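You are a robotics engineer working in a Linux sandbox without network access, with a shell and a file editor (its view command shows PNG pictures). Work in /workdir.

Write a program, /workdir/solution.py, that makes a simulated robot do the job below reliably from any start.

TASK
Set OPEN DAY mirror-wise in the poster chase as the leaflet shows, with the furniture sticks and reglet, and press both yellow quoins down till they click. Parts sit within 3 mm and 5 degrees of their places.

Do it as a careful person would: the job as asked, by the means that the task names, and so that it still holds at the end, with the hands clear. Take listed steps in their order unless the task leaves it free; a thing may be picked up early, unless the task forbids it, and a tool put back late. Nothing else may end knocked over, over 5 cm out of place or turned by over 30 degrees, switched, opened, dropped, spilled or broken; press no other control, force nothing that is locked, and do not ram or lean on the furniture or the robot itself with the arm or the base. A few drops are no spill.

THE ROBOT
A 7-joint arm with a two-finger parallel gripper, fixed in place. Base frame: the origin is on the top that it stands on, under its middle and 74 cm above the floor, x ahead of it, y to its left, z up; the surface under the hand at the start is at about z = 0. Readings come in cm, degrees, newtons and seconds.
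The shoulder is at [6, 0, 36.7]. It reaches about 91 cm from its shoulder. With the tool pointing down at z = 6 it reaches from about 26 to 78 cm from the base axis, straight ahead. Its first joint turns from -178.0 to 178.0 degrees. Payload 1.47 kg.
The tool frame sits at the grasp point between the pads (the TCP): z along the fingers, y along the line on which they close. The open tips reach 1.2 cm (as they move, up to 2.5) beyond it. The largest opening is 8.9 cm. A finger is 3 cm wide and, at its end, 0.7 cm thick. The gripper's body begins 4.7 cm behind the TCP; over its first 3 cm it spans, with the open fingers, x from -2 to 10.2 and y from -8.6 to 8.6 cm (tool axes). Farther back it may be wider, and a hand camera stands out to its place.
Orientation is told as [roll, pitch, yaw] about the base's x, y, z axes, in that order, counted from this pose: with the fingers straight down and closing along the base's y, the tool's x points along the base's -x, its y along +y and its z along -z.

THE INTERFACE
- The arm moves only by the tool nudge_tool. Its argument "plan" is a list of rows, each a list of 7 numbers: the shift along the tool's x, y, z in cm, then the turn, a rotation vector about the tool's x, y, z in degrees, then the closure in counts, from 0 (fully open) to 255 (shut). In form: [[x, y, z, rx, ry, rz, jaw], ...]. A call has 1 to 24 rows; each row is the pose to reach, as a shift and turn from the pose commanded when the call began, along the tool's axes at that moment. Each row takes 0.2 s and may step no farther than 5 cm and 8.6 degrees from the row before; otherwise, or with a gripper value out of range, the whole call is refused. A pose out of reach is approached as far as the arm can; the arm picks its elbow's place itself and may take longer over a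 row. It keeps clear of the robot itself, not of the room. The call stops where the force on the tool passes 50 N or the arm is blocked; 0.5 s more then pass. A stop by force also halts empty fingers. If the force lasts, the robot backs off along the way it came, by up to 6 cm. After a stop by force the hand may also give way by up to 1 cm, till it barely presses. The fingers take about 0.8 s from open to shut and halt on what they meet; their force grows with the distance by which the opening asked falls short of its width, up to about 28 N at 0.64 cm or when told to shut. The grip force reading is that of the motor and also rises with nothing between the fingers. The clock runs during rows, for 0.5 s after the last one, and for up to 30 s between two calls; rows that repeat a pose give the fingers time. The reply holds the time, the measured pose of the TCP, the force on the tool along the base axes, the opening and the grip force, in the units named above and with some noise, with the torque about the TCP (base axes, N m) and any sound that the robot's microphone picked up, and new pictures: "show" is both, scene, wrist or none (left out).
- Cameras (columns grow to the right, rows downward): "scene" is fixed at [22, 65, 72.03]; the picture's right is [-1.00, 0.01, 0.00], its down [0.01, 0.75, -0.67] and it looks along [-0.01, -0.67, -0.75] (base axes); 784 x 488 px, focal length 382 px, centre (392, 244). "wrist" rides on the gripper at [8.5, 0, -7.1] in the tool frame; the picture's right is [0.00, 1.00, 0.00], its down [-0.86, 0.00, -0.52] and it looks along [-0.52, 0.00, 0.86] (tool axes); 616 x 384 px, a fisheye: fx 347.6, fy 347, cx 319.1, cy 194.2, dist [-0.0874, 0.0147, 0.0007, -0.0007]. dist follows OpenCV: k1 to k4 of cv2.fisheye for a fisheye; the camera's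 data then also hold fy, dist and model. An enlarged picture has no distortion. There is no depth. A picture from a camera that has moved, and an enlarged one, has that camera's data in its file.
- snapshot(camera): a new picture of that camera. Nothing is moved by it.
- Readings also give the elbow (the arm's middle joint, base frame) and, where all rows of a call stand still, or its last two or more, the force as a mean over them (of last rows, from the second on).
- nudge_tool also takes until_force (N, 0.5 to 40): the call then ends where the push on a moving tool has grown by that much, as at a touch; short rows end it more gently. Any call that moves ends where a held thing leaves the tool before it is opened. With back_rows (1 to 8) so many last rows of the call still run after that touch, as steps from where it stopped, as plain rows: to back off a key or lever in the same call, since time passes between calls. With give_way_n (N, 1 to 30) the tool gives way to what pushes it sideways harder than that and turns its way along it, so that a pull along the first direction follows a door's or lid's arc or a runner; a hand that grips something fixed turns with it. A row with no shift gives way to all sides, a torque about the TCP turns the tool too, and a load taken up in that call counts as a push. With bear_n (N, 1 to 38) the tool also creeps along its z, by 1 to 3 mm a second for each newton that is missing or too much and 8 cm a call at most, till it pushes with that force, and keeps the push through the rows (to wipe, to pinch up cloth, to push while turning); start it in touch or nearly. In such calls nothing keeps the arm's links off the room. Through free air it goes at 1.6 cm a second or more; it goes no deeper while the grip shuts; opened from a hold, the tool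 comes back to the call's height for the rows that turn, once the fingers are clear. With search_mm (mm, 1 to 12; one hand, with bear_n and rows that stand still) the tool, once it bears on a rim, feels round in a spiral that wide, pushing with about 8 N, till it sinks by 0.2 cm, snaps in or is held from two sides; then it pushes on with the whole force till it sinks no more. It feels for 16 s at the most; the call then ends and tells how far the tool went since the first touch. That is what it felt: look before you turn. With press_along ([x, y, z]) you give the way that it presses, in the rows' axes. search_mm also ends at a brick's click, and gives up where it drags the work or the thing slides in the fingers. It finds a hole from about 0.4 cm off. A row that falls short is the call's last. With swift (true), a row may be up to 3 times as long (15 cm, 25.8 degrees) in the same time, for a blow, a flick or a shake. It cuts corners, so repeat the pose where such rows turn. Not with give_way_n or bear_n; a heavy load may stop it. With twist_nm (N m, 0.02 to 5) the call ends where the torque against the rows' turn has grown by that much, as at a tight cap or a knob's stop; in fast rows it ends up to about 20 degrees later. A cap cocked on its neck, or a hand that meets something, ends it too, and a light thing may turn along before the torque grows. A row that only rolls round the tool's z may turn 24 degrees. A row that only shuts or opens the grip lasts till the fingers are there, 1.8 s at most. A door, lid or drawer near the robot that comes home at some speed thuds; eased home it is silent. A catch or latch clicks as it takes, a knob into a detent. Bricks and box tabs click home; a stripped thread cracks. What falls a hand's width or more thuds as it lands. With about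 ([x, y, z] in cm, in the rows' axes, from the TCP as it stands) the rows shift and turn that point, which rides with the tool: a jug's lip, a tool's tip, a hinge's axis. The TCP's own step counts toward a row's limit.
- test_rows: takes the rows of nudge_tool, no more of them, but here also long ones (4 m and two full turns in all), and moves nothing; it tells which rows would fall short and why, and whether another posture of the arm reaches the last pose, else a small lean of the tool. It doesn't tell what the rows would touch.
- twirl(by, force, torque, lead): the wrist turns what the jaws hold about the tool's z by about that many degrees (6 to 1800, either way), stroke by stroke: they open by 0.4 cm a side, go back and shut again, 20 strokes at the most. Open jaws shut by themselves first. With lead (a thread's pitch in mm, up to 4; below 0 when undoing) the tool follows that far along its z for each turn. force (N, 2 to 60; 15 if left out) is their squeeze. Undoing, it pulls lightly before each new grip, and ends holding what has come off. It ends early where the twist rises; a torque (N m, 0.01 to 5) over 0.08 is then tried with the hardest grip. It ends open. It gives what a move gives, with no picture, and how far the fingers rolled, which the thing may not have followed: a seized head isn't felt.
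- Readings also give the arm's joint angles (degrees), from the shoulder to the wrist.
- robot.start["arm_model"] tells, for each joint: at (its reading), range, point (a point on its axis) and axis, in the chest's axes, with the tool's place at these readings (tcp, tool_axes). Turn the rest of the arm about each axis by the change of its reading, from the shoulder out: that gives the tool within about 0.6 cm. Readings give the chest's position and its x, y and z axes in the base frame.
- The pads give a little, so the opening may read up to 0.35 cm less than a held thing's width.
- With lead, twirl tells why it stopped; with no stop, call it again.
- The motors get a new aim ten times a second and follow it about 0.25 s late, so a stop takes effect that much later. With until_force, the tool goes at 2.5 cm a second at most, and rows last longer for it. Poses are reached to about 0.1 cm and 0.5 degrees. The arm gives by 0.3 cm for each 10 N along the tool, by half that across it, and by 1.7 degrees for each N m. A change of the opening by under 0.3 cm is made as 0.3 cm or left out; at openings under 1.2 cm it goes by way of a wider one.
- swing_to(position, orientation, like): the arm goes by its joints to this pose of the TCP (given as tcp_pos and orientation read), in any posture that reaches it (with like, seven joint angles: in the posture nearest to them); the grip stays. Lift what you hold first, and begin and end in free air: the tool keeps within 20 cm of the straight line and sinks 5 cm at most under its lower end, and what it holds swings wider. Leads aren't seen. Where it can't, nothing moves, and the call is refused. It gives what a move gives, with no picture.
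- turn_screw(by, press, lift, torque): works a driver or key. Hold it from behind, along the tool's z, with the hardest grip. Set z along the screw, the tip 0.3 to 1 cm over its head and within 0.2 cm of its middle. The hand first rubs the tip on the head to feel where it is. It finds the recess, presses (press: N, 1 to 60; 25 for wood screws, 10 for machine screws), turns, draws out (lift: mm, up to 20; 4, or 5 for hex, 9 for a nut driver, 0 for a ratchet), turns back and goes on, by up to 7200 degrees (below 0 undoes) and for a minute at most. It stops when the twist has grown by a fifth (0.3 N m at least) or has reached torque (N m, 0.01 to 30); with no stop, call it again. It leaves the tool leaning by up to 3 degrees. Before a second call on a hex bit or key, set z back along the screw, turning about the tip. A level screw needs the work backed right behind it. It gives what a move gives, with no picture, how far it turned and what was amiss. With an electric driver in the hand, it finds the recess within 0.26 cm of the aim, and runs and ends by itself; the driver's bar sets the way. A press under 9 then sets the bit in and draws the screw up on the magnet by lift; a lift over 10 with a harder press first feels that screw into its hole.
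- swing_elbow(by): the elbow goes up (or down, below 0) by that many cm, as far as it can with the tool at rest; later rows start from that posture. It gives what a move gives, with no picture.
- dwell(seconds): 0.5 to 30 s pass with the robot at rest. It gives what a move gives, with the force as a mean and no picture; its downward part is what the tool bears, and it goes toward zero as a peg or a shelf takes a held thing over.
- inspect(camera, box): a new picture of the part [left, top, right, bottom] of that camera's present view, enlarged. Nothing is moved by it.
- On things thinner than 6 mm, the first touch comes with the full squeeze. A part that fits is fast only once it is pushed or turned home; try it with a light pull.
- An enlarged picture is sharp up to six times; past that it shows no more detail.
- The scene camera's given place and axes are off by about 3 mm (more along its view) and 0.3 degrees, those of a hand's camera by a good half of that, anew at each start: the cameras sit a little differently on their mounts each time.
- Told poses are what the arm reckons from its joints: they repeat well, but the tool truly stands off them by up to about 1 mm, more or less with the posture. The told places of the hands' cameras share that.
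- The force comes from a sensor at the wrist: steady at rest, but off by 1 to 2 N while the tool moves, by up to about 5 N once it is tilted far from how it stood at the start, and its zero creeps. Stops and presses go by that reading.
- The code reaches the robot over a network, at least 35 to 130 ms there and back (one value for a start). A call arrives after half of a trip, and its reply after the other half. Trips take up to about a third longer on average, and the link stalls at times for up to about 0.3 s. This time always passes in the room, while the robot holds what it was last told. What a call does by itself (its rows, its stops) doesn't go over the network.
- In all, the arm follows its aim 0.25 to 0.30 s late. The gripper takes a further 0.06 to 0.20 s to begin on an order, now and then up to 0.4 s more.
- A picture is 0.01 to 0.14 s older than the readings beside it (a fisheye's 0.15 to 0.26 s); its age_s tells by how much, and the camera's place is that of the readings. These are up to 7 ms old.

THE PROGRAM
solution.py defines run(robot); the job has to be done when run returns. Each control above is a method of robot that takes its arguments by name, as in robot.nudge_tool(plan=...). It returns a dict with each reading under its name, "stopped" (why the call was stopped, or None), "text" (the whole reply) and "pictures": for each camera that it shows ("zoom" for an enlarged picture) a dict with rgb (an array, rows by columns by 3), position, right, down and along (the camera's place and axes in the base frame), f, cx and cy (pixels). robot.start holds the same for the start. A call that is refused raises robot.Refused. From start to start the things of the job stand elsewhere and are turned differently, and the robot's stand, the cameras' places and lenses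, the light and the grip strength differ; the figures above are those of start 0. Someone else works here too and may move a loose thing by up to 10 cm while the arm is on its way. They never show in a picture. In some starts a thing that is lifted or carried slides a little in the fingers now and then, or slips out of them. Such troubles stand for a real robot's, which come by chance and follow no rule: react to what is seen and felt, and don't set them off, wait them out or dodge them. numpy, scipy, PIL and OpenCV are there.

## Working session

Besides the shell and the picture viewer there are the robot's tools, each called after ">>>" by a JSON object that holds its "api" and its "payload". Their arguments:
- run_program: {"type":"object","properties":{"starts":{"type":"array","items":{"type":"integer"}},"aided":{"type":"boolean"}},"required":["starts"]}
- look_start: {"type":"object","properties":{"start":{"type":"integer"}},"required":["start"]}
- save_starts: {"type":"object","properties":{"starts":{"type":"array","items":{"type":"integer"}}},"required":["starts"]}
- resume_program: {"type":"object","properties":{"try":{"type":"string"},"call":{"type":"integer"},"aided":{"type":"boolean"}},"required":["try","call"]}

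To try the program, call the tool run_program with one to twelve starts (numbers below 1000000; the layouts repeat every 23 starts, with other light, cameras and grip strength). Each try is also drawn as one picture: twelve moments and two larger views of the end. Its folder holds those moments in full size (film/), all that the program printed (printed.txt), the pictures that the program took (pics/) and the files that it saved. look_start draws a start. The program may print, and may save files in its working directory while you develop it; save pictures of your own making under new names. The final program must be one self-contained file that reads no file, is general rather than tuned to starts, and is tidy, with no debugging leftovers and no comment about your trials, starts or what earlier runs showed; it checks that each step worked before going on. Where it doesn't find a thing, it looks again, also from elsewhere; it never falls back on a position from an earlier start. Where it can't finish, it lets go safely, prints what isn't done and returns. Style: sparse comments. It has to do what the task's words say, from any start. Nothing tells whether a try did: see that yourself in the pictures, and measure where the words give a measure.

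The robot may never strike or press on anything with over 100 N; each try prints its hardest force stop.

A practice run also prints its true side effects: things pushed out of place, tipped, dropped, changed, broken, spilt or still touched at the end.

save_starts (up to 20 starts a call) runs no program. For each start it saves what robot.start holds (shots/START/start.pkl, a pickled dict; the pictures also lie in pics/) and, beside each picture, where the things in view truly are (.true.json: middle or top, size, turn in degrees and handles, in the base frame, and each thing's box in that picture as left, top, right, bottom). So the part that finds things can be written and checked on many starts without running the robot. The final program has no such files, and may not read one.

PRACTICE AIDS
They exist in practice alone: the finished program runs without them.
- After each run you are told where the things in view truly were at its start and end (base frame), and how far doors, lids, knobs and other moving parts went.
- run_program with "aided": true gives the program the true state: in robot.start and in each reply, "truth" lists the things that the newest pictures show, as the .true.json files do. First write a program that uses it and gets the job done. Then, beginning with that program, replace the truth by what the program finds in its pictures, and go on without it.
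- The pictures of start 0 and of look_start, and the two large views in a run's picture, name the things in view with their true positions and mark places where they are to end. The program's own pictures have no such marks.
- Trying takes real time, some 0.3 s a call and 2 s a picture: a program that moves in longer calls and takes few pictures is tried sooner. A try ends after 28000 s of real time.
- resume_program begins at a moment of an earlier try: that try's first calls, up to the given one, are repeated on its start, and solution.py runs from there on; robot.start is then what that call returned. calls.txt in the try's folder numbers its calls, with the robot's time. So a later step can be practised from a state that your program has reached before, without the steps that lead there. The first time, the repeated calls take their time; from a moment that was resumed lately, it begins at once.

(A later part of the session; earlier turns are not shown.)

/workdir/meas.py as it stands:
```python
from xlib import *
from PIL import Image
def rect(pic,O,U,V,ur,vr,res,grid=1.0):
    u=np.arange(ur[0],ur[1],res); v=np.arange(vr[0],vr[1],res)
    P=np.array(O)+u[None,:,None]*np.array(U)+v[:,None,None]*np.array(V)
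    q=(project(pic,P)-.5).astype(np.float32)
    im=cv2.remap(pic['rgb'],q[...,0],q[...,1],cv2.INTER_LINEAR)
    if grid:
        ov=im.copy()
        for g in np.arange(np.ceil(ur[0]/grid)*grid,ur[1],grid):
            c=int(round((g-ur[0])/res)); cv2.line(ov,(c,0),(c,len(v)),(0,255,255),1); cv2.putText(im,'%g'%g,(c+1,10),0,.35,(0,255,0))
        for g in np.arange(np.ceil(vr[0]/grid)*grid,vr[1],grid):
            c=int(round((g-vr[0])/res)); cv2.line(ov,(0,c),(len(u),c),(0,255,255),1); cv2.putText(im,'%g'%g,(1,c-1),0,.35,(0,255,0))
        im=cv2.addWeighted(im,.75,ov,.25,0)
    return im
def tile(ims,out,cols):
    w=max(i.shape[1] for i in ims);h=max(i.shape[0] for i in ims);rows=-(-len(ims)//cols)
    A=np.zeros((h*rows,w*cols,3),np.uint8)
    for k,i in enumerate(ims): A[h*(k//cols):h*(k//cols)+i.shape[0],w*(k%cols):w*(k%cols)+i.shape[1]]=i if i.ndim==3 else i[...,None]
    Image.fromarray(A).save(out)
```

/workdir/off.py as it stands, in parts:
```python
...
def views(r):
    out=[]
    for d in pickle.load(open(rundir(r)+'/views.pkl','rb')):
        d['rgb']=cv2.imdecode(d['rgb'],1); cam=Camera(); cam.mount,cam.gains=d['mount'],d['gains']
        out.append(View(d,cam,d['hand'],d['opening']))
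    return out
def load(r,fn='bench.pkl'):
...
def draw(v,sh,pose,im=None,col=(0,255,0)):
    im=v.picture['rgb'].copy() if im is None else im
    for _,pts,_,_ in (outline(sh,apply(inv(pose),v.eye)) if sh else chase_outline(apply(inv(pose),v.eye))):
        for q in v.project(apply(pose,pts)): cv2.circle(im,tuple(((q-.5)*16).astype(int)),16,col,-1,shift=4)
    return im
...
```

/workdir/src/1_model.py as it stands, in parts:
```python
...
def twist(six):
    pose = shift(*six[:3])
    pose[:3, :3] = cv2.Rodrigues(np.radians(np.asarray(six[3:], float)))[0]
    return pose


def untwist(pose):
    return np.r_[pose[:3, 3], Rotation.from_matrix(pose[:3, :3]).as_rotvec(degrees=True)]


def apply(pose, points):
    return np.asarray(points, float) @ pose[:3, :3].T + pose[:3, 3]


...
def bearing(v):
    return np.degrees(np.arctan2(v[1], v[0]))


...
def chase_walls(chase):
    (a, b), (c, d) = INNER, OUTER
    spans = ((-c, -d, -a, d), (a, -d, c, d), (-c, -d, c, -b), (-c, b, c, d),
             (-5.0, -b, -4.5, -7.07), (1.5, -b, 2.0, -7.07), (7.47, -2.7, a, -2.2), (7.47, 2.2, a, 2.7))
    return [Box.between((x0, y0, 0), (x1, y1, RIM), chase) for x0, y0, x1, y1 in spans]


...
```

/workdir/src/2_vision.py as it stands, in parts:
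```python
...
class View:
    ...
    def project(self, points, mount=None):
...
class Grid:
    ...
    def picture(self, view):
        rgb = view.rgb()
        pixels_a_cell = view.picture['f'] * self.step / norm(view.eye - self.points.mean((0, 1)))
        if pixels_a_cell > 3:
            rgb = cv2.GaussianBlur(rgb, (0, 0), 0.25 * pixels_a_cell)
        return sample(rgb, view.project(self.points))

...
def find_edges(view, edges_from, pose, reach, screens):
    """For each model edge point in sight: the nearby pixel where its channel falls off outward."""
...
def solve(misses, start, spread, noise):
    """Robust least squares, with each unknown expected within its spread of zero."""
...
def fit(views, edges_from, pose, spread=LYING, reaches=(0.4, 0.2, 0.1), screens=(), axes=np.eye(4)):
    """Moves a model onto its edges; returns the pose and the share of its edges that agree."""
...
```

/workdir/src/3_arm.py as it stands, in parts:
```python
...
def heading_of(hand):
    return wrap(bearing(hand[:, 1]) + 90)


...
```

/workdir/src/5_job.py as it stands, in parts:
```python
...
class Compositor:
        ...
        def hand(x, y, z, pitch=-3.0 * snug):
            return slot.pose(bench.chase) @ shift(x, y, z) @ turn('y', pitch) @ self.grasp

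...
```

```bash
cd /workdir; ls runs | tail -5; grep -v passable runs/012_start5/log.txt | awk -F'#' '{split($2,a," "); if (a[1]>=228 && a[1]<=292) print}' | cut -c1-230
```

```text
009_start5
010_start5
011_start5
012_start0
012_start5
   311/ 225 #228        recognise view46 [53.15  8.17  1.66] => [[0.92 O P(53.26,8.19,1.55 y0.2 t0.0)]]
   311/ 225 #228      inspect => [ 0.04 -1.03 -0.    0.   -0.01 -0.07]
   311/ 225 #228      push OP(53.26,8.19,1.55 y0.2 t0.0) letter O False
   312/ 226 #230        . nudge 4  H(53.25,4.65,6.42 h0.1 l-0.2 r0.0) w 0.0 F [-0.3, 0.2, 0.2] [-28, 36, 32, 124, -38, 30, 32]  
   314/ 227 #231        . nudge 7 5.0 H(53.25,4.63,4.59 h0.1 l-0.2 r0.0) w 0.0 F [-0.3, 0.3, 0.1] [-26, 38, 29, 123, -40, 28, 34]  
   317/ 229 #232        . nudge 10 6.0 H(53.28,6.05,4.59 h0.0 l-0.2 r0.1) w 0.0 F [0.5, -2.3, 0.1] [-25, 38, 29, 122, -40, 28, 36]  
   318/ 230 #233        . nudge 2  H(53.27,5.92,4.60 h0.1 l-0.2 r0.0) w 0.0 F [-0.1, -0.2, -0.1] [-25, 38, 29, 123, -40, 28, 35]  
   320/ 231 #234        . nudge 2  H(53.30,5.86,8.56 h0.1 l0.2 r0.0) w 0.0 F [-0.3, 0.0, 0.2] [-30, 33, 35, 124, -37, 32, 33]  
   320/ 231 #234      stand_back OP(53.25,9.22,1.55 y0.2 t0.0)
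   322/ 232 #236        . nudge 3  H(49.64,9.24,12.35 h0.2 l0.1 r0.2) w 8.88 F [0.0, 0.1, -0.2] [-32, 23, 42, 132, -30, 33, 33]  
   322/ 232 #236      inspect OP(53.25,9.22,1.55 y0.2 t0.0) letter O
   322/ 233 #237        recognise view47 [53.25  9.22  1.55] => [[0.92 O P(53.21,9.27,1.55 y0.2 t0.0)]]
   322/ 233 #237      inspect => [-0.    0.05  0.    0.   -0.01  0.02]
   322/ 233 #237  advance => True
   322/ 233 #237  free_hand reglet
   322/ 233 #237  advance reglet
   322/ 233 #237    pick regletP(69.03,24.60,0.80 y59.5 t0.0) .
   325/ 234 #239      . nudge 12  H(69.81,25.95,11.89 h59.6 l-0.2 r0.1) w 8.88 F [0.2, 0.3, -0.2] [0, 67, 41, 59, -41, 67, -20]  
   326/ 235 #240      . nudge 1  H(69.84,25.91,11.91 h59.6 l-0.2 r0.1) w 5.49 F [-0.1, 0.0, -0.2] [0, 66, 41, 59, -41, 67, -20]  {'mean force': [-0.04, 0.0, -0.21]}
   326/ 235 #240      sight regletP(69.03,24.60,0.80 y59.5 t0.0)
   326/ 236 #241        recognise view48 [69.03 24.6   0.8 ] => [[0.90 reglet P(68.98,24.76,0.80 y59.5 t0.0)]]
   328/ 237 #242      . nudge 3  H(68.93,24.81,6.42 h59.5 l0.2 r0.1) w 2.67 F [-0.2, -0.6, 0.1] [-1, 69, 39, 64, -43, 59, -19]  
   330/ 238 #243      . nudge 9 6.0 H(68.95,24.78,2.93 h59.5 l0.2 r0.1) w 2.67 F [-0.2, -0.2, 0.2] [0, 73, 37, 62, -43, 57, -19]  
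   332/ 238 #244      . nudge 1  H(68.96,24.77,2.94 h59.5 l0.2 r0.1) w 0.84 F [0.1, -0.1, 0.3] [0, 73, 37, 62, -43, 57, -19]  {'mean force': [-0.13, -0.22, 0.17]}
   333/ 240 #245      . nudge 4  H(69.02,24.78,6.79 h59.5 l0.2 r0.0) w 0.84 F [-0.1, -0.3, -0.1] [-1, 69, 40, 64, -44, 60, -18]  
   333/ 240 #245    pick => T[H(68.98,24.76,2.89 h59.5 l0.0 r-0.0) o2.6 -> None c0.1]
   333/ 240 #245    insert reglet
   336/ 242 #247      . nudge 12  H(48.83,4.41,6.80 h0.0 l-0.2 r0.0) w 0.84 F [-0.2, -0.1, 0.1] [-32, 30, 34, 133, -40, 26, 35]  
   336/ 243 #248      check_chase view49 [.]
   336/ 243 #248        fit [-0.01  0.12 -0.   -0.   -0.    0.13] 0.64
   336/ 243 #248      check_chase => True
   336/ 243 #248      check_grasp 
   336/ 244 #249        fit [-0.05  0.04 -0.   -0.05 -0.65  0.68] 0.69
   336/ 244 #249        fit [-0.18  0.04 -0.03 -0.05  1.99  0.36] 0.25
   336/ 244 #249        fit [ 0.49  0.05 -0.03 -0.07 -0.64  0.55] 0.63
   336/ 244 #249        fit [-0.17  0.04  0.01 -0.05  3.19  0.19] 0.59
   338/ 245 #250      . nudge 2  H(48.89,4.51,6.31 h-0.4 l-0.6 r-0.3) w 0.84 F [0.2, -0.6, 0.0] [-32, 31, 33, 133, -40, 26, 35]  
   341/ 247 #251      . nudge 12 5.0 H(48.90,4.50,3.45 h-0.3 l-0.8 r0.1) w 0.84 F [-0.2, 0.1, 1.5] [-27, 36, 28, 131, -45, 23, 39]  
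   342/ 249 #252      . nudge 6 3.5 H(48.54,4.46,3.43 h-0.4 l-0.7 r0.1) w 0.84 F [2.8, -0.1, 0.9] [-27, 35, 28, 131, -45, 23, 39]  
   342/ 249 #252      release 1.25
   343/ 250 #253        . nudge 1  H(48.38,4.46,3.36 h-0.4 l-0.7 r0.1) w 1.35 F [-0.2, 0.0, 0.4] [-27, 35, 28, 132, -45, 22, 39]  {'mean force': [0.99, 0.01, 0.3]}
   345/ 250 #254      . nudge 4  H(48.41,4.48,7.43 h-0.4 l-0.7 r0.1) w 1.35 F [-0.2, 0.0, -0.2] [-33, 29, 35, 134, -38, 26, 34]  
   345/ 250 #254  advance => False
   345/ 250 #254  free_hand reglet
   345/ 250 #254  advance reglet
   345/ 250 #254    push_home regletP(48.36,4.51,1.30 y0.4 t0.0) reglet
   345/ 250 #254      stand_back regletP(48.36,4.51,1.30 y0.4 t0.0)
   346/ 251 #256        . nudge 4  H(48.15,4.52,15.80 h-0.3 l-0.1 r-0.2) w 8.88 F [-0.3, -0.2, 0.2] [-47, 14, 52, 137, -19, 35, 20]  
   346/ 251 #256      inspect regletP(48.36,4.51,1.30 y0.4 t0.0) reglet
   346/ 252 #257        recognise view51 [48.36  4.51  1.3 ] => [[0.93 reglet P(48.45,4.40,1.20 y-0.2 t0.0)]]
   346/ 252 #257      inspect => [ 0.02 -1.96 -0.    0.   -0.01 -0.56]
   346/ 252 #257      push regletP(48.45,4.40,1.20 y-0.2 t0.0) reglet False
   350/ 254 #259        . nudge 14  H(48.45,2.09,6.04 h-89.7 l-0.1 r0.1) w 6.0 F [-0.1, 0.1, 0.3] [-19, 26, 18, 136, -25, 19, 110]  
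   353/ 255 #260        . nudge 12 5.0 H(48.42,2.08,2.70 h-89.6 l-0.1 r0.1) w 6.0 F [-0.3, -0.3, 0.2] [-15, 32, 13, 134, -28, 15, 113]  
   357/ 259 #261        . nudge 17 6.0 H(48.42,4.31,2.71 h-89.8 l0.1 r0.1) w 6.0 F [-0.1, -3.4, 0.4] [-11, 32, 13, 134, -27, 15, 116]  
   358/ 260 #262        . nudge 2  H(48.44,4.30,2.71 h-89.7 l-0.0 r0.1) w 5.97 F [-1.2, -2.3, 0.7] [-11, 32, 13, 134, -27, 15, 116]  
   359/ 261 #263        . nudge 2  H(48.42,4.42,6.75 h-89.6 l-0.1 r0.0) w 6.0 F [0.0, -0.2, 0.1] [-17, 25, 20, 136, -24, 20, 113]  
   359/ 261 #263      stand_back regletP(48.44,6.37,1.20 y0.4 t0.0)
   360/ 262 #265        . nudge 4  H(48.42,6.65,15.81 h-89.6 l-0.1 r0.0) w 8.88 F [-0.2, 0.0, -0.1] [-21, 10, 30, 137, -9, 34, 105]  
   360/ 262 #265      inspect regletP(48.44,6.37,1.20 y0.4 t0.0) reglet
   360/ 263 #266        recognise view52 [48.44  6.37  1.2 ] => [[0.05 reglet P(48.44,7.42,1.20 y0.0 t0.0)]]
   360/ 263 #266        !! TROUBLE the reglet is not where it was put
   360/ 263 #266  free_hand reglet
   360/ 263 #266  advance reglet
   360/ 263 #266    look_at [48.44  6.37  1.2 ] 18 42
   363/ 264 #268      . nudge 9  H(49.53,5.29,33.50 h-36.6 l10.3 r0.0) w 8.88 F [0.0, -0.1, -0.2] [-20, -13, 29, 129, -1, 54, 45]  
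   363/ 265 #269    look_at => view53
   363/ 265 #269    observe view53 [48.44  6.37  1.2 ] 20
   363/ 267 #269      recognise view53 [48.9   4.67  1.  ] => [[0.97 reglet P(48.66,4.61,1.20 y4.0 t0.0)] [0.30 B P(48.09,2.39,1.55 y3.9 t0.0)] [0.29 P P(46.65,5.37,1.55 y-135.8 t0.0)] ..6]
   363/ 267 #269    push_home regletP(48.66,4.61,1.20 y4.0 t0.0) reglet
   363/ 267 #269      stand_back regletP(48.66,4.61,1.20 y4.0 t0.0)
   367/ 268 #271        . nudge 7  H(48.46,4.75,15.81 h-36.3 l-0.1 r0.0) w 8.88 F [-0.1, -0.3, 0.1] [-24, 10, 30, 137, -9, 33, 49]  
   367/ 268 #271      inspect regletP(48.66,4.61,1.20 y4.0 t0.0) reglet
   367/ 269 #272        recognise view54 [48.66  4.61  1.2 ] => [[0.98 reglet P(48.74,4.60,1.20 y3.9 t0.0)]]
   367/ 269 #272      inspect => [ 0.31 -1.77  0.    0.   -0.01  3.56]
   367/ 269 #272      push regletP(48.74,4.60,1.20 y3.9 t0.0) reglet False
   370/ 270 #274        . nudge 9  H(48.50,2.06,6.12 h-89.6 l0.2 r0.1) w 6.0 F [0.1, 0.0, 0.1] [-9, 25, 10, 136, -15, 18, 103]  
   372/ 272 #275        . nudge 12 5.0 H(48.47,2.16,2.71 h-89.5 l0.2 r0.1) w 6.0 F [-0.1, -0.1, 0.1] [-7, 31, 7, 135, -17, 13, 105]  
   376/ 275 #276        . nudge 17 6.0 H(48.41,4.32,2.68 h-89.8 l0.4 r0.1) w 6.0 F [0.7, -4.8, 0.3] [-3, 31, 6, 135, -16, 14, 108]  
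   378/ 277 #277        . nudge 2  H(48.43,4.31,2.67 h-89.8 l-0.0 r-0.1) w 6.0 F [-0.9, -2.8, 0.1] [-3, 31, 7, 135, -16, 13, 107]  
   379/ 278 #278        . nudge 2  H(48.42,4.43,6.71 h-89.7 l-0.0 r-0.2) w 6.0 F [-0.1, -0.1, -0.1] [-8, 24, 12, 137, -15, 19, 107]  
   379/ 278 #278      stand_back regletP(48.73,6.37,1.20 y0.4 t0.0)
   380/ 279 #280        . nudge 4  H(48.68,6.61,15.84 h-89.7 l-0.0 r-0.2) w 8.88 F [0.3, -0.5, -0.1] [-10, 10, 18, 136, -5, 33, 102]  
   380/ 279 #280      inspect regletP(48.73,6.37,1.20 y0.4 t0.0) reglet
   380/ 280 #281        recognise view55 [48.73  6.37  1.2 ] => [[0.97 reglet P(48.80,5.38,1.20 y-0.7 t0.0)]]
   380/ 280 #281      inspect => [ 0.37 -0.99 -0.    0.   -0.01 -1.04]
   380/ 280 #281      push regletP(48.80,5.38,1.20 y-0.7 t0.0) reglet False
   383/ 281 #283        . nudge 4  H(48.42,3.05,6.10 h-89.8 l-0.0 r0.0) w 6.0 F [-0.3, -0.5, -0.1] [-8, 25, 10, 137, -14, 18, 104]  
   386/ 282 #284        . nudge 12 5.0 H(48.39,2.98,2.61 h-89.8 l-0.0 r0.0) w 6.0 F [-0.2, -0.3, 0.1] [-5, 31, 7, 135, -16, 13, 106]  
   388/ 285 #285        . nudge 11 6.0 H(48.37,4.33,2.61 h-89.9 l0.2 r0.1) w 6.0 F [-0.5, -3.7, -0.1] [-5, 32, 8, 134, -18, 14, 109]  
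   389/ 286 #286        . nudge 2  H(48.39,4.32,2.60 h-89.8 l0.1 r0.1) w 6.0 F [-0.8, -2.8, -0.2] [-5, 32, 8, 134, -18, 14, 109]  
   390/ 288 #287        . nudge 2  H(48.41,4.40,6.67 h-89.7 l-0.0 r0.0) w 6.0 F [-0.3, -0.3, 0.0] [-8, 24, 12, 136, -15, 19, 106]  
   390/ 288 #287      stand_back regletP(48.79,6.37,1.20 y0.4 t0.0)
   392/ 288 #289        . nudge 4  H(48.78,6.57,15.80 h-89.8 l-0.0 r0.0) w 8.88 F [-0.2, -0.1, -0.3] [-9, 10, 18, 136, -5, 33, 102]  
   392/ 288 #289      inspect regletP(48.79,6.37,1.20 y0.4 t0.0) reglet
   392/ 289 #290        recognise view56 [48.79  6.37  1.2 ] => [[0.97 reglet P(48.79,5.35,1.20 y0.3 t0.0)]]
   392/ 289 #290      inspect => [ 0.37 -1.02 -0.    0.   -0.01 -0.11]
   392/ 289 #290      push regletP(48.79,5.35,1.20 y0.3 t0.0) reglet False
   394/ 290 #292        . nudge 4  H(48.38,3.09,6.03 h-89.3 l-0.0 r0.2) w 6.0 F [0.2, -0.1, 0.1] [-10, 25, 12, 136, -16, 18, 105]  
```

```bash
cd /workdir && grep -v passable runs/012_start0/log.txt | awk -F'#' '{split($2,a," "); if (a[1]>=18 && a[1]<=48) print}' | cut -c1-220; grep -n "check_chase" -A1 runs/012_start0/log.txt | grep fit | head; grep -A1 "check_chase view" runs/012_start5/log.txt | grep fit | head; ls runs/012_start0; python3 - <<'E'
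import json,glob
for s in (0,5):
    for f in sorted(glob.glob(f'/workdir/shots/{s}/pics/*.true.json'))[:1]:
        d=json.load(open(f))
        for t in (d if isinstance(d,list) else d.get('things',d)):
            if 'chase' in str(t)[:200]: print(s,str(t)[:400])
E
```

```text
    25/  16 #18      . nudge 9  H(47.77,13.67,39.96 h18.2 l45.0 r0.1) w 8.87 F [-0.3, -0.9, 0.7] [25, -34, -9, 156, -16, 13, 11]  
    27/  18 #20      . nudge 9  H(31.84,35.62,39.99 h53.7 l45.0 r0.1) w 8.87 F [-0.6, -0.3, 1.1] [56, -33, -3, 156, -6, 12, 5]  
    27/  19 #21    panorama => [view1 view2 view3 ..9]
    27/  23 #21    fit [-0.18 -0.1   0.02  0.01  0.01  0.78] 0.19
    27/  23 #21    fit [-0.18  0.19  0.01  0.01  0.01 -2.05] 0.19
    27/  23 #21    fit [-0.17 -0.11  0.02  0.01  0.01  3.74] 0.20
    27/  23 #21    measure_chase 
    27/  23 #21      look_at [47.58 19.3   0.02] 14.50 46
    34/  25 #23        . nudge 8  H(49.60,20.25,37.53 h25.0 l10.2 r0.0) w 8.87 F [-0.3, 0.2, 0.5] [42, -7, -16, 119, -2, 57, 1]  
    34/  26 #24      look_at => view10
    34/  26 #24      look_at [47.58 19.3   0.02] 14.50 33
    37/  27 #26        . nudge 10  H(47.46,18.79,24.78 h74.7 l9.9 r-0.2) w 8.87 F [-0.6, 0.3, 0.4] [42, 0, -20, 133, 11, 42, -61]  
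    37/  28 #27      look_at => view11
    37/  28 #27      look_at [47.58 19.3   0.02] 14.50 33
    41/  30 #29        . nudge 19  H(47.17,19.53,24.79 h-24.9 l10.0 r0.0) w 8.87 F [-0.3, 0.2, 0.0] [42, 0, -14, 133, -12, 41, 61]  
    41/  31 #30      look_at => view12
    41/  31 #30      look_at [47.58 19.3   0.02] 14.50 27
    43/  32 #32        . nudge 6  H(45.89,19.23,18.91 h4.9 l10.2 r0.2) w 8.87 F [-0.5, 0.1, 0.1] [40, 3, -13, 142, -7, 25, 28]  
    43/  33 #33      look_at => view13
    43/  33 #33      calibrate  => [P(47.33,19.16,0.02 y177.8 t0.0) 0.75]
    45/  33 #34      . nudge 1  H(45.90,19.23,18.93 h4.9 l10.3 r0.2) w 0.0 F [0.0, 0.2, 0.1] [40, 3, -13, 142, -7, 25, 28]  {'mean force': [-0.27, 0.15, 0.15]}
    47/  34 #36      . nudge 5  H(47.33,19.23,6.84 h4.7 l-0.3 r-0.1) w 0.0 F [-0.4, 0.0, -0.1] [32, 27, -6, 130, 8, 22, 14]  
    50/  36 #37      . nudge 11 5.0 H(47.33,19.23,3.59 h4.9 l-0.0 r-0.1) w 0.0 F [-0.3, 0.3, 0.0] [31, 32, -5, 129, 9, 17, 13]  
    52/  37 #38      . nudge 18 3.0 H(47.26,19.13,3.02 h4.9 l-0.0 r-0.1) w 0.0 F [-0.4, -0.2, 0.6] [30, 33, -4, 129, 9, 17, 13] stopped in row 11: the force on the tool changed by as much as was asked; the commanded pose
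    54/  38 #39      . nudge 3  H(47.27,19.17,7.84 h4.9 l-0.0 r-0.1) w 0.0 F [-0.1, 0.3, 0.0] [32, 25, -6, 131, 7, 23, 14]  
    54/  38 #39      calibrate  => [P(47.33,19.16,0.18 y177.8 t0.0) 0.75]
    54/  38 #39    explore [[ -4.02 -24.56   1.  ] [  3.07 -21.45   1.  ] [ 91.44 -19.08   1.  ] ..19]
    54/  38 #39      look_at [48.62 34.62  1.  ] 15 36
    56/  39 #41        . nudge 9  H(48.68,34.99,27.81 h39.2 l9.9 r0.0) w 0.0 F [-0.8, 0.4, 0.5] [38, 11, 1, 113, 0, 44, 0]  
    58/  40 #42        . nudge 1  H(48.69,34.98,27.71 h39.2 l9.9 r0.0) w 8.87 F [-0.2, 0.2, -0.1] [38, 11, 1, 113, 0, 44, 0]  {'mean force': [-0.41, 0.11, 0.18]}
    58/  40 #43      look_at => view14
    58/  40 #43      observe view14 [48.62 34.62  1.  ] 16
    58/  41 #43        recognise view14 [48.34 34.13  1.  ] => [[0.76 N P(48.41,34.20,1.15 y152.6 t0.0)] [0.42 E P(46.89,32.78,1.15 y-119.3 t0.0)] [0.42 P P(46.93,35.40,1.15 y126.3 t0.0)] ..6]
    58/  43 #43        recognise view14 [48.34 34.13  1.  ] => [[0.40 E P(48.58,34.13,1.45 y-28.5 t90.0)] [0.34 B P(49.76,36.12,2.55 y149.7 t90.0)] [0.33 P P(49.67,36.04,2.55 y156.6 t90.0)] ..6]
    58/  43 #43      look_at [63.2  19.49  1.  ] 15 36
    63/  45 #45        . nudge 8  H(63.48,19.74,27.76 h18.8 l10.1 r0.0) w 8.87 F [-0.5, 0.1, 0.1] [24, 21, -6, 99, 3, 48, -2]  
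    63/  46 #46      look_at => view15
    63/  46 #46      observe view15 [63.2  19.49  1.  ] 16
    63/  47 #46        recognise view15 [71.72  4.72  1.  ] => [[0.39 N P(72.10,8.31,1.15 y112.8 t0.0)] [0.31 E P(73.97,7.27,1.15 y90.0 t0.0)] [0.31 E P(73.82,8.17,1.15 y-105.0 t0.0)] ..6]
    63/  49 #46        recognise view15 [71.72  4.72  1.  ] => [[0.47 B P(71.27,5.32,1.71 y-67.5 t90.0)] [0.47 N P(71.27,5.32,1.80 y-67.5 t90.0)] [0.47 N P(71.27,5.32,1.80 y112.5 t90.0)] ..6]
    63/  49 #46        recognise view15 [63.07 10.86  1.  ] => [[0.79 B P(63.09,10.83,1.15 y-176.5 t0.0)] [0.62 B P(63.03,10.80,1.15 y4.4 t0.0)] [0.54 P P(62.93,10.81,1.15 y-176.8 t0.0)] ..6]
    63/  50 #46        recognise view15 [74.05 10.79  1.  ] => [[0.84 Y P(73.95,10.89,1.15 y87.1 t0.0)] [0.49 V P(73.98,11.13,1.15 y88.2 t0.0)] [0.46 D P(74.73,9.43,1.15 y-76.0 t0.0)] ..6]
    63/  51 #46        recognise view15 [62.71 19.45  1.  ] => [[0.77 D P(62.87,19.48,1.15 y61.9 t0.0)] [0.60 O P(62.95,19.72,1.15 y61.9 t0.0)] [0.59 E P(63.18,20.05,1.15 y61.9 t0.0)] ..6]
    63/  53 #46        recognise view15 [62.71 19.45  1.  ] => [[0.44 B P(63.89,19.73,2.55 y-18.4 t90.0)] [0.42 B P(63.90,19.71,2.55 y160.2 t90.0)] [0.41 P P(62.78,19.92,2.55 y-10.0 t90.0)] ..6]
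    63/  54 #46        recognise view15 [68.1  27.09  1.  ] => [[0.80 A P(68.12,26.97,1.15 y170.3 t0.0)] [0.47 V P(67.95,27.02,1.15 y-7.7 t0.0)] [0.46 Y P(68.32,26.92,1.15 y-9.1 t0.0)] ..6]
    63/  55 #46        recognise view15 [78.2  27.61  1.  ] => [[0.32 P P(76.33,26.77,1.15 y140.2 t0.0)] [0.30 B P(75.35,24.61,1.15 y-90.0 t0.0)] [0.28 B P(75.05,25.51,1.15 y142.5 t0.0)] ..6]
    63/  56 #46        recognise view15 [78.2  27.61  1.  ] => [[0.44 B P(77.61,27.61,2.55 y93.1 t90.0)] [0.40 B P(77.57,27.67,2.55 y-92.8 t90.0)] [0.33 B P(77.90,28.66,1.71 y0.0 t90.0)] ..6]
    63/  57 #46        recognise view15 [71.72  4.72  1.  ] => [[0.28 N P(72.92,7.12,1.15 y150.0 t0.0)] [0.28 P P(71.72,8.17,1.15 y172.5 t0.0)] [0.25 B P(68.27,8.02,1.15 y180.0 t0.0)] ..6]
    63/  59 #46        recognise view15 [71.72  4.72  1.  ] => [[0.47 B P(71.27,5.32,1.71 y-67.5 t90.0)] [0.47 N P(71.27,5.32,1.80 y-67.5 t90.0)] [0.47 N P(71.27,5.32,1.80 y112.5 t90.0)] ..6]
    63/  60 #46        recognise view15 [78.2  27.61  1.  ] => [[0.32 P P(76.33,26.77,1.15 y140.2 t0.0)] [0.30 B P(75.35,24.61,1.15 y-90.0 t0.0)] [0.28 B P(75.05,25.51,1.15 y142.5 t0.0)] ..6]
    63/  61 #46        recognise view15 [78.2  27.61  1.  ] => [[0.44 B P(77.61,27.61,2.55 y93.1 t90.0)] [0.40 B P(77.57,27.67,2.55 y-92.8 t90.0)] [0.33 B P(77.90,28.66,1.71 y0.0 t90.0)] ..6]
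    63/  61 #46      look_at [72.21  3.27  1.  ] 15 36
    81/  68 #48        . nudge 7  H(72.53,3.55,27.72 h2.9 l9.8 r0.0) w 8.87 F [-0.6, 0.2, 0.2] [13, 34, -13, 81, 9, 55, -5]  
348-   151/ 135 #85        fit [ 0.14  0.11  0.    0.    0.   -0.01] 0.29
391-   173/ 150 #102        fit [ 0.15  0.08  0.   -0.    0.    0.06] 0.27
434-   195/ 166 #119        fit [ 0.08  0.08 -0.   -0.    0.    0.17] 0.28
477-   217/ 182 #136        fit [ 0.1   0.13 -0.   -0.    0.    0.03] 0.28
520-   239/ 198 #153        fit [ 0.14  0.09  0.   -0.    0.    0.06] 0.28
563-   262/ 213 #170        fit [ 0.15  0.06  0.   -0.    0.    0.05] 0.30
642-   302/ 240 #199        fit [-0.26  0.04 -0.   -0.    0.    0.28] 0.20
685-   322/ 254 #216        fit [-0.32 -0.02 -0.   -0.    0.    0.05] 0.18
728-   342/ 269 #233        fit [-0.32  0.02 -0.   -0.    0.    0.15] 0.23
771-   362/ 283 #250        fit [-0.32 -0.02 -0.   -0.    0.    0.09] 0.24
   108/  85 #69        fit [ 0.05  0.04  0.   -0.    0.    0.16] 0.61
   156/ 118 #107        fit [-0.01  0.06 -0.    0.   -0.   -0.05] 0.63
   197/ 145 #137        fit [-0.03 -0.   -0.    0.    0.   -0.08] 0.66
   259/ 187 #181        fit [-0.04  0.1  -0.   -0.   -0.    0.09] 0.69
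   301/ 218 #219        fit [ 0.02 -0.14 -0.    0.    0.   -0.06] 0.66
   336/ 243 #248        fit [-0.01  0.12 -0.   -0.   -0.    0.13] 0.64
bench.pkl
bench1.pkl
bench2.pkl
bench3.pkl
bench4.pkl
bench5.pkl
bench6.pkl
bench7.pkl
bench8.pkl
bench9.pkl
calls.txt
film
film.png
log.txt
pics
printed.txt
solution.py
views.pkl
0 {'name': 'poster chase', 'centre': [47.1, 19.1, 1.0], 'size': [20.9, 20.1, 2.0], 'yaw': 178.0, 'tilt': 0, 'foot_top_z': [0.0, 2.0], 'box': [212, 265, 329, 350]}
5 {'name': 'poster chase', 'centre': [49.9, 5.5, 1.0], 'size': [20.9, 20.1, 2.0], 'yaw': 0.0, 'tilt': 0, 'foot_top_z': [0.0, 2.0], 'box': [229, 255, 285, 285]}
```

```bash
cd /workdir && cat off.py; grep "check_chase view" runs/012_start0/log.txt | awk '{print $5,$6}' | tr '\n' ' '; grep "check_chase view" runs/012_start5/log.txt | awk '{print $5,$6}' | tr '\n' ' '; sed -n 36,40p runs/012_start0/calls.txt | cut -c1-600;  grep -v passable runs/012_start5/log.txt | grep " 3.0 H" | cut -c1-330
```

```text
# offline helpers: load(run) -> Compositor with saved bench, views
import pickle,time,json,glob,sys
exec(''.join(open(f).read() for f in sorted(glob.glob('/workdir/src/[0-9]_*.py'))))
sys.path.insert(0,'/workdir')
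from meas import tile
np.set_printoptions(suppress=True,precision=2,linewidth=170)
def rundir(r): return sorted(glob.glob(f'/workdir/runs/{r}*'))[0]
def views(r):
    out=[]
    for d in pickle.load(open(rundir(r)+'/views.pkl','rb')):
        d['rgb']=cv2.imdecode(d['rgb'],1); cam=Camera(); cam.mount,cam.gains=d['mount'],d['gains']
        out.append(View(d,cam,d['hand'],d['opening']))
    return out
def load(r,fn='bench.pkl'):
    class R:
        start=pickle.load(open('/workdir/shots/0/start.pkl','rb')); Refused=KeyError
        def test_rows(plan): return {}
    c=Compositor(R); d=pickle.load(open(rundir(r)+'/'+fn,'rb'))
    t=TableMap.__new__(TableMap); t.grid=Grid((-30,-100),(110,100),1.0,0.4); t.inland=d['inland']
    b=c.bench=Bench(t,[Box(*x) for x in d['fixtures']],d['chase'])
    b.loose=[Part(SHAPES[n],p) for n,p in d['loose']]; b.placed=[Part(SHAPES[n],p) for n,p in d['placed']]; b.unknown=d['unknown']
    c.arm.aim=c.arm.pose=d['aim']; c.arm.reply={'joint angles':d['joints']}; c.arm.opening=d['opening']
    return c
def draw(v,sh,pose,im=None,col=(0,255,0)):
    im=v.picture['rgb'].copy() if im is None else im
    for _,pts,_,_ in (outline(sh,apply(inv(pose),v.eye)) if sh else chase_outline(apply(inv(pose),v.eye))):
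        for q in v.project(apply(pose,pts)): cv2.circle(im,tuple(((q-.5)*16).astype(int)),16,col,-1,shift=4)
    return im
if __name__=='__main__':
    V=views(sys.argv[1]); sc=float(sys.argv[2])
    tile([cv2.resize(V[int(i)].picture['rgb'],None,fx=sc,fy=sc,interpolation=cv2.INTER_AREA) for i in sys.argv[3:]],'/workdir/my/a.png',min(len(sys.argv)-3,int(3/sc)))
view25 [.] view27 [.] view29 [.] view31 [.] view33 [.] view35 [.] view40 [.] view42 [.] view44 [.] view46 [.] view21 [.] view27 [.] view32 [.] view38 [.] view44 [.] view49 [.] 36 46.8 s nudge_tool
37 49.6 s nudge_tool
38 52.3 s nudge_tool
39 53.5 s nudge_tool
40 53.8 s test_rows
    54/  39 #37      . nudge 18 3.0 H(49.99,5.43,2.84 h-13.1 l0.1 r0.2) w 0.0 F [-0.5, -0.2, 0.3] [-23, 37, 25, 129, -44, 22, 52] stopped in row 13: the force on the tool changed by as much as was asked; the commanded pose now lies on the row's line, as far along as the tool got {'stopped in row 13': "the force on the tool chang
```

```bash
cd /workdir && cat > t_cal.py <<'E'
from off import *
run=sys.argv[1]; idx=[int(i) for i in sys.argv[2:]]
V=views(run); c=load(run,'bench1.pkl'); chase=c.bench.chase
cam=V[idx[-1]].camera; print('mount',untwist(cam.mount))
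vs=[V[i] for i in idx]
for v in vs: v.camera=cam
def cal(vs,chase,spread):
    x=np.zeros(12); x[6:]=untwist(cam.mount); 
    for reach in (0.5,0.35,0.15,0.08):
        pose = chase @ twist(x[:6])
        matches = [(view, find_edges(view, chase_outline, pose, reach, chase_walls(pose))) for view in vs]
        def misses(values,parts=False):
            moved, mount = chase @ twist(values[:6]), twist(values[6:])
            l=[((view.project(apply(moved, points), mount) - pixels) * outward).sum(1)[good] for view, (points, pixels, outward, good) in matches]
            return l if parts else np.concatenate(l)
        x = solve(misses, x, spread, reach / 3); cam.mount=twist(x[6:])
    p=chase@twist(x[:6])
    print(p[:3,3],bearing(p[:,0]).round(2),x[6:],[round((abs(m)<.06).sum()/len(k[1][3]),2) for m,k in zip(misses(x,True),matches)])
    return p
m0=cam.mount
for sub in (vs[:4],vs):
  for sp in ([1,1,.01,.01,.01,5,.1,.1,.15,.06,.06,.06],[1,1,.3,.01,.01,5,.2,.2,.3,.2,.2,.2],[1,1,.3,.3,.3,5,.2,.2,.3,.2,.2,.2]):
    cam.mount=m0; p=cal(sub,chase,np.array(sp,float))
tile([draw(v,None,p) for v in vs],'my/a.png',3)
E
python3 t_cal.py 012_start0 10 11 12 13 25 40
```

```text
mount [ 0.17  0.13  0.07 -0.1  -0.04 -0.01]
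[47.33 19.16  0.18] 177.79 [ 0.18  0.13  0.07 -0.1  -0.05 -0.01] [np.float64(0.75), np.float64(0.78), np.float64(0.76), np.float64(0.71)]
[47.33 19.16  0.17] 177.78 [ 0.2   0.11  0.09 -0.12 -0.08  0.  ] [np.float64(0.76), np.float64(0.83), np.float64(0.72), np.float64(0.7)]
[47.32 19.16  0.17] 177.77 [ 0.2   0.12  0.08 -0.12 -0.08 -0.01] [np.float64(0.77), np.float64(0.84), np.float64(0.71), np.float64(0.75)]
[47.33 19.16  0.18] 177.78 [ 0.15  0.16  0.05 -0.08 -0.01  0.  ] [np.float64(0.76), np.float64(0.77), np.float64(0.75), np.float64(0.75), np.float64(0.04), np.float64(0.17)]
[47.32 19.16 -0.24] 177.61 [ 0.16 -0.03  0.46 -0.12 -0.05  0.19] [np.float64(0.77), np.float64(0.68), np.float64(0.78), np.float64(0.75), np.float64(0.04), np.float64(0.19)]
[47.32 19.16  0.16] 177.58 [ 0.17  0.12  0.09 -0.12 -0.06  0.21] [np.float64(0.77), np.float64(0.78), np.float64(0.76), np.float64(0.74), np.float64(0.03), np.float64(0.15)]
```

View /workdir/my/a.png

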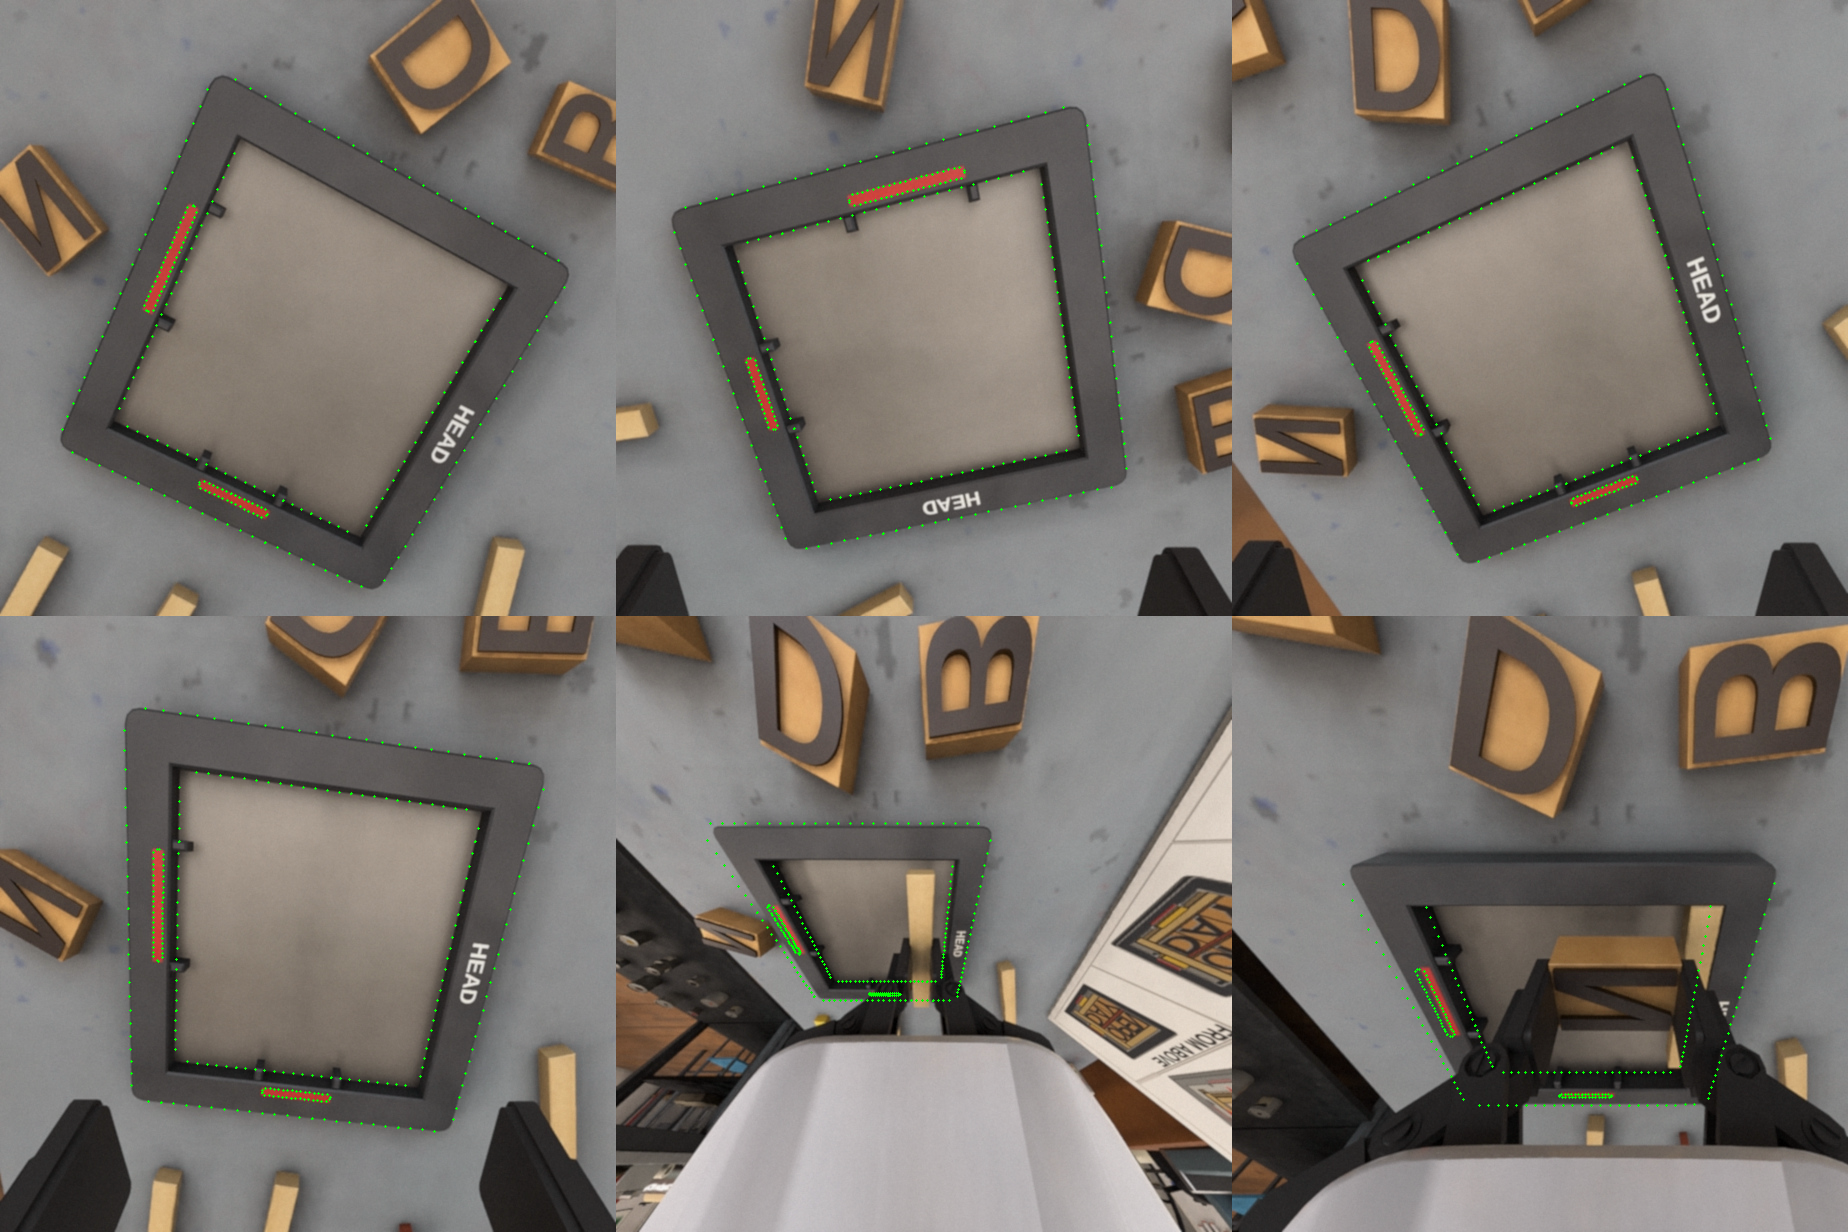

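```bash
cd /workdir && cat > t_cal2.py <<'E'
from off import *
run=sys.argv[1]
V=views(run); c=load(run,'bench1.pkl'); chase=c.bench.chase
for i in map(int,sys.argv[2:]):
    v=V[i]; v.camera=V[-1].camera
    p,s=fit([v],chase_outline,chase,reaches=(1.2,.6,.3,.15),screens=chase_walls(chase))
    print(i,untwist(inv(chase)@p)[[0,1,5]],round(s,2),v.hand[:3,3],round(heading_of(v.hand)),v.picture.get('age_s'),untwist(inv(v.hand)@v.told)[:3],round(v.picture['f']))
E
python3 t_cal2.py 012_start0 13 14 15 16 17 18 19 20 21 22 23 24 25 26 27 40 41 42; grep -v passable runs/012_start0/log.txt | awk -F'#' '{split($2,a," "); if (a[1]>=74 && a[1]<=85) print}' | cut -c1-200
```

```text
13 [ 0.   -0.01 -0.04] 0.7 [45.89 19.23 18.91] 5 0.173 [ 8.67  0.03 -7.05] 467
14 [ 0.05  0.01 -0.08] 0.62 [48.69 34.98 27.71] 39 0.187 [ 8.7   0.02 -7.09] 612
15 [ 0.   -0.04  0.01] 0.46 [63.48 19.74 27.76] 19 0.164 [ 8.67  0.01 -7.07] 613
16 [ 0. -0.  0.] 0.0 [72.53  3.55 27.72] 3 0.185 [ 8.69  0.04 -7.05] 605
17 [ 0. -0.  0.] 0.0 [71.88 25.56 26.19] 21 0.164 [ 8.67  0.07 -7.07] 622
18 [ 0. -0.  0.] 0.0 [ 82.87 -16.97  26.21] -12 0.175 [ 8.68  0.04 -7.06] 633
19 [-0.08  0.08 -0.01] 0.69 [35.74  1.83 27.68] 3 0.185 [ 8.7   0.03 -7.04] 605
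20 [-0.    0.09  0.02] 0.62 [24.78 20.79 27.76] 3 0.174 [ 8.68  0.02 -7.07] 605
21 [ 0. -0.  0.] 0.0 [ 14.59 -22.79  25.16] -8 0.193 [ 8.67  0.01 -7.06] 592
22 [ 0. -0.  0.] 0.0 [  9.63 -23.66  25.16] -20 0.192 [ 8.69  0.02 -7.08] 587
23 [ 0. -0.  0.] 0.0 [ -3.68 -24.73  27.79] -67 0.183 [ 8.66  0.01 -7.07] 608
24 [ 0. -0.  0.] 0.0 [25.5  28.38 11.96] -7 0.184 [ 8.66  0.03 -7.05] 572
25 [0.14 0.42 0.02] 0.38 [48.26 13.93  6.94] -2 0.177 [ 8.66  0.05 -7.07] 144
26 [ 0. -0.  0.] 0.0 [16.46 31.39 11.88] 72 0.164 [ 8.66  0.03 -7.05] 563
27 [0.15 0.36 0.13] 0.45 [48.26 13.91  6.99] -2 0.184 [ 8.67  0.   -7.06] 144
40 [-0.24  0.46  0.71] 0.3 [53.07 16.19  7.36] -2 0.179 [ 8.64  0.03 -7.06] 278
41 [ 0. -0.  0.] 0.0 [49.3   3.36 12.26] -25 0.173 [ 8.66  0.   -7.11] 1002
42 [-0.42  0.45 -1.06] 0.36 [53.05 16.32  7.35] -2 0.195 [ 8.67  0.06 -7.03] 280
   136/ 126 #75      . nudge 16  H(25.35,-19.74,27.96 h-44.3 l3.5 r-3.9) w 8.87 F [-0.5, -0.1, -0.2] [-79, -45, 28, 158, 28, 63, -26]  
   140/ 127 #76      . nudge 16  H(25.47,28.41,11.96 h-7.2 l0.2 r0.2) w 8.87 F [0.0, 0.1, -0.1] [-39, -25, 103, 151, 49, 32, 27]  
   142/ 128 #77      . nudge 1  H(25.50,28.38,11.96 h-6.7 l0.2 r0.1) w 5.47 F [-0.4, 0.3, 0.1] [-39, -25, 103, 151, 49, 32, 26]  {'mean force': [-0.17, 0.02, 0.1]}
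   142/ 128 #77      sight short stickP(23.97,28.60,0.80 y173.1 t0.0)
   142/ 129 #78        recognise view24 [23.97 28.6   0.8 ] => [[0.90 short stick P(23.96,28.35,0.80 y173.1 t0.0)] [0.66 long stick P(25.06,28.24,0.80 y172.9 t0.0)]]
   143/ 129 #79      . nudge 3  H(23.92,28.40,6.43 h-6.7 l-0.0 r-0.1) w 3.37 F [-0.1, 0.3, 0.1] [-56, -30, 126, 149, 66, 26, 16]  
   146/ 130 #80      . nudge 9 6.0 H(23.95,28.41,2.89 h-7.1 l-0.0 r-0.1) w 3.37 F [-0.1, 0.2, 0.7] [-65, -36, 137, 145, 77, 24, 8]  
   147/ 131 #81      . nudge 1  H(23.95,28.38,2.88 h-7.1 l-0.0 r-0.1) w 1.6 F [-0.1, 0.2, 0.2] [-65, -36, 137, 145, 77, 24, 8]  {'mean force': [-0.23, 0.25, 0.3]}
   148/ 132 #82      . nudge 4  H(23.95,28.31,6.80 h-7.1 l-0.1 r-0.1) w 1.6 F [-0.4, 0.2, -0.1] [-56, -28, 126, 150, 64, 25, 18]  
   148/ 132 #82    pick => T[H(23.96,28.35,2.91 h-6.9 l0.0 r-0.0) o3.4 -> None c0.3]
   148/ 132 #82    insert head stick
   151/ 134 #84      . nudge 10  H(48.26,13.93,6.94 h-2.1 l-0.2 r-0.2) w 1.6 F [-0.4, 0.1, -0.1] [-105, -43, 126, 128, 61, 39, -21]  
   151/ 135 #85      check_chase view25 [.]
   151/ 135 #85        fit [ 0.14  0.11  0.    0.    0.   -0.01] 0.29
   151/ 135 #85      check_chase => False
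   151/ 135 #85      !! TROUBLE the chase is not where it was
   151/ 135 #85  free_hand head stick
   151/ 135 #85    put_down P(16.00,30.00,0.80 y-108.4 t0.0) 1.80
```

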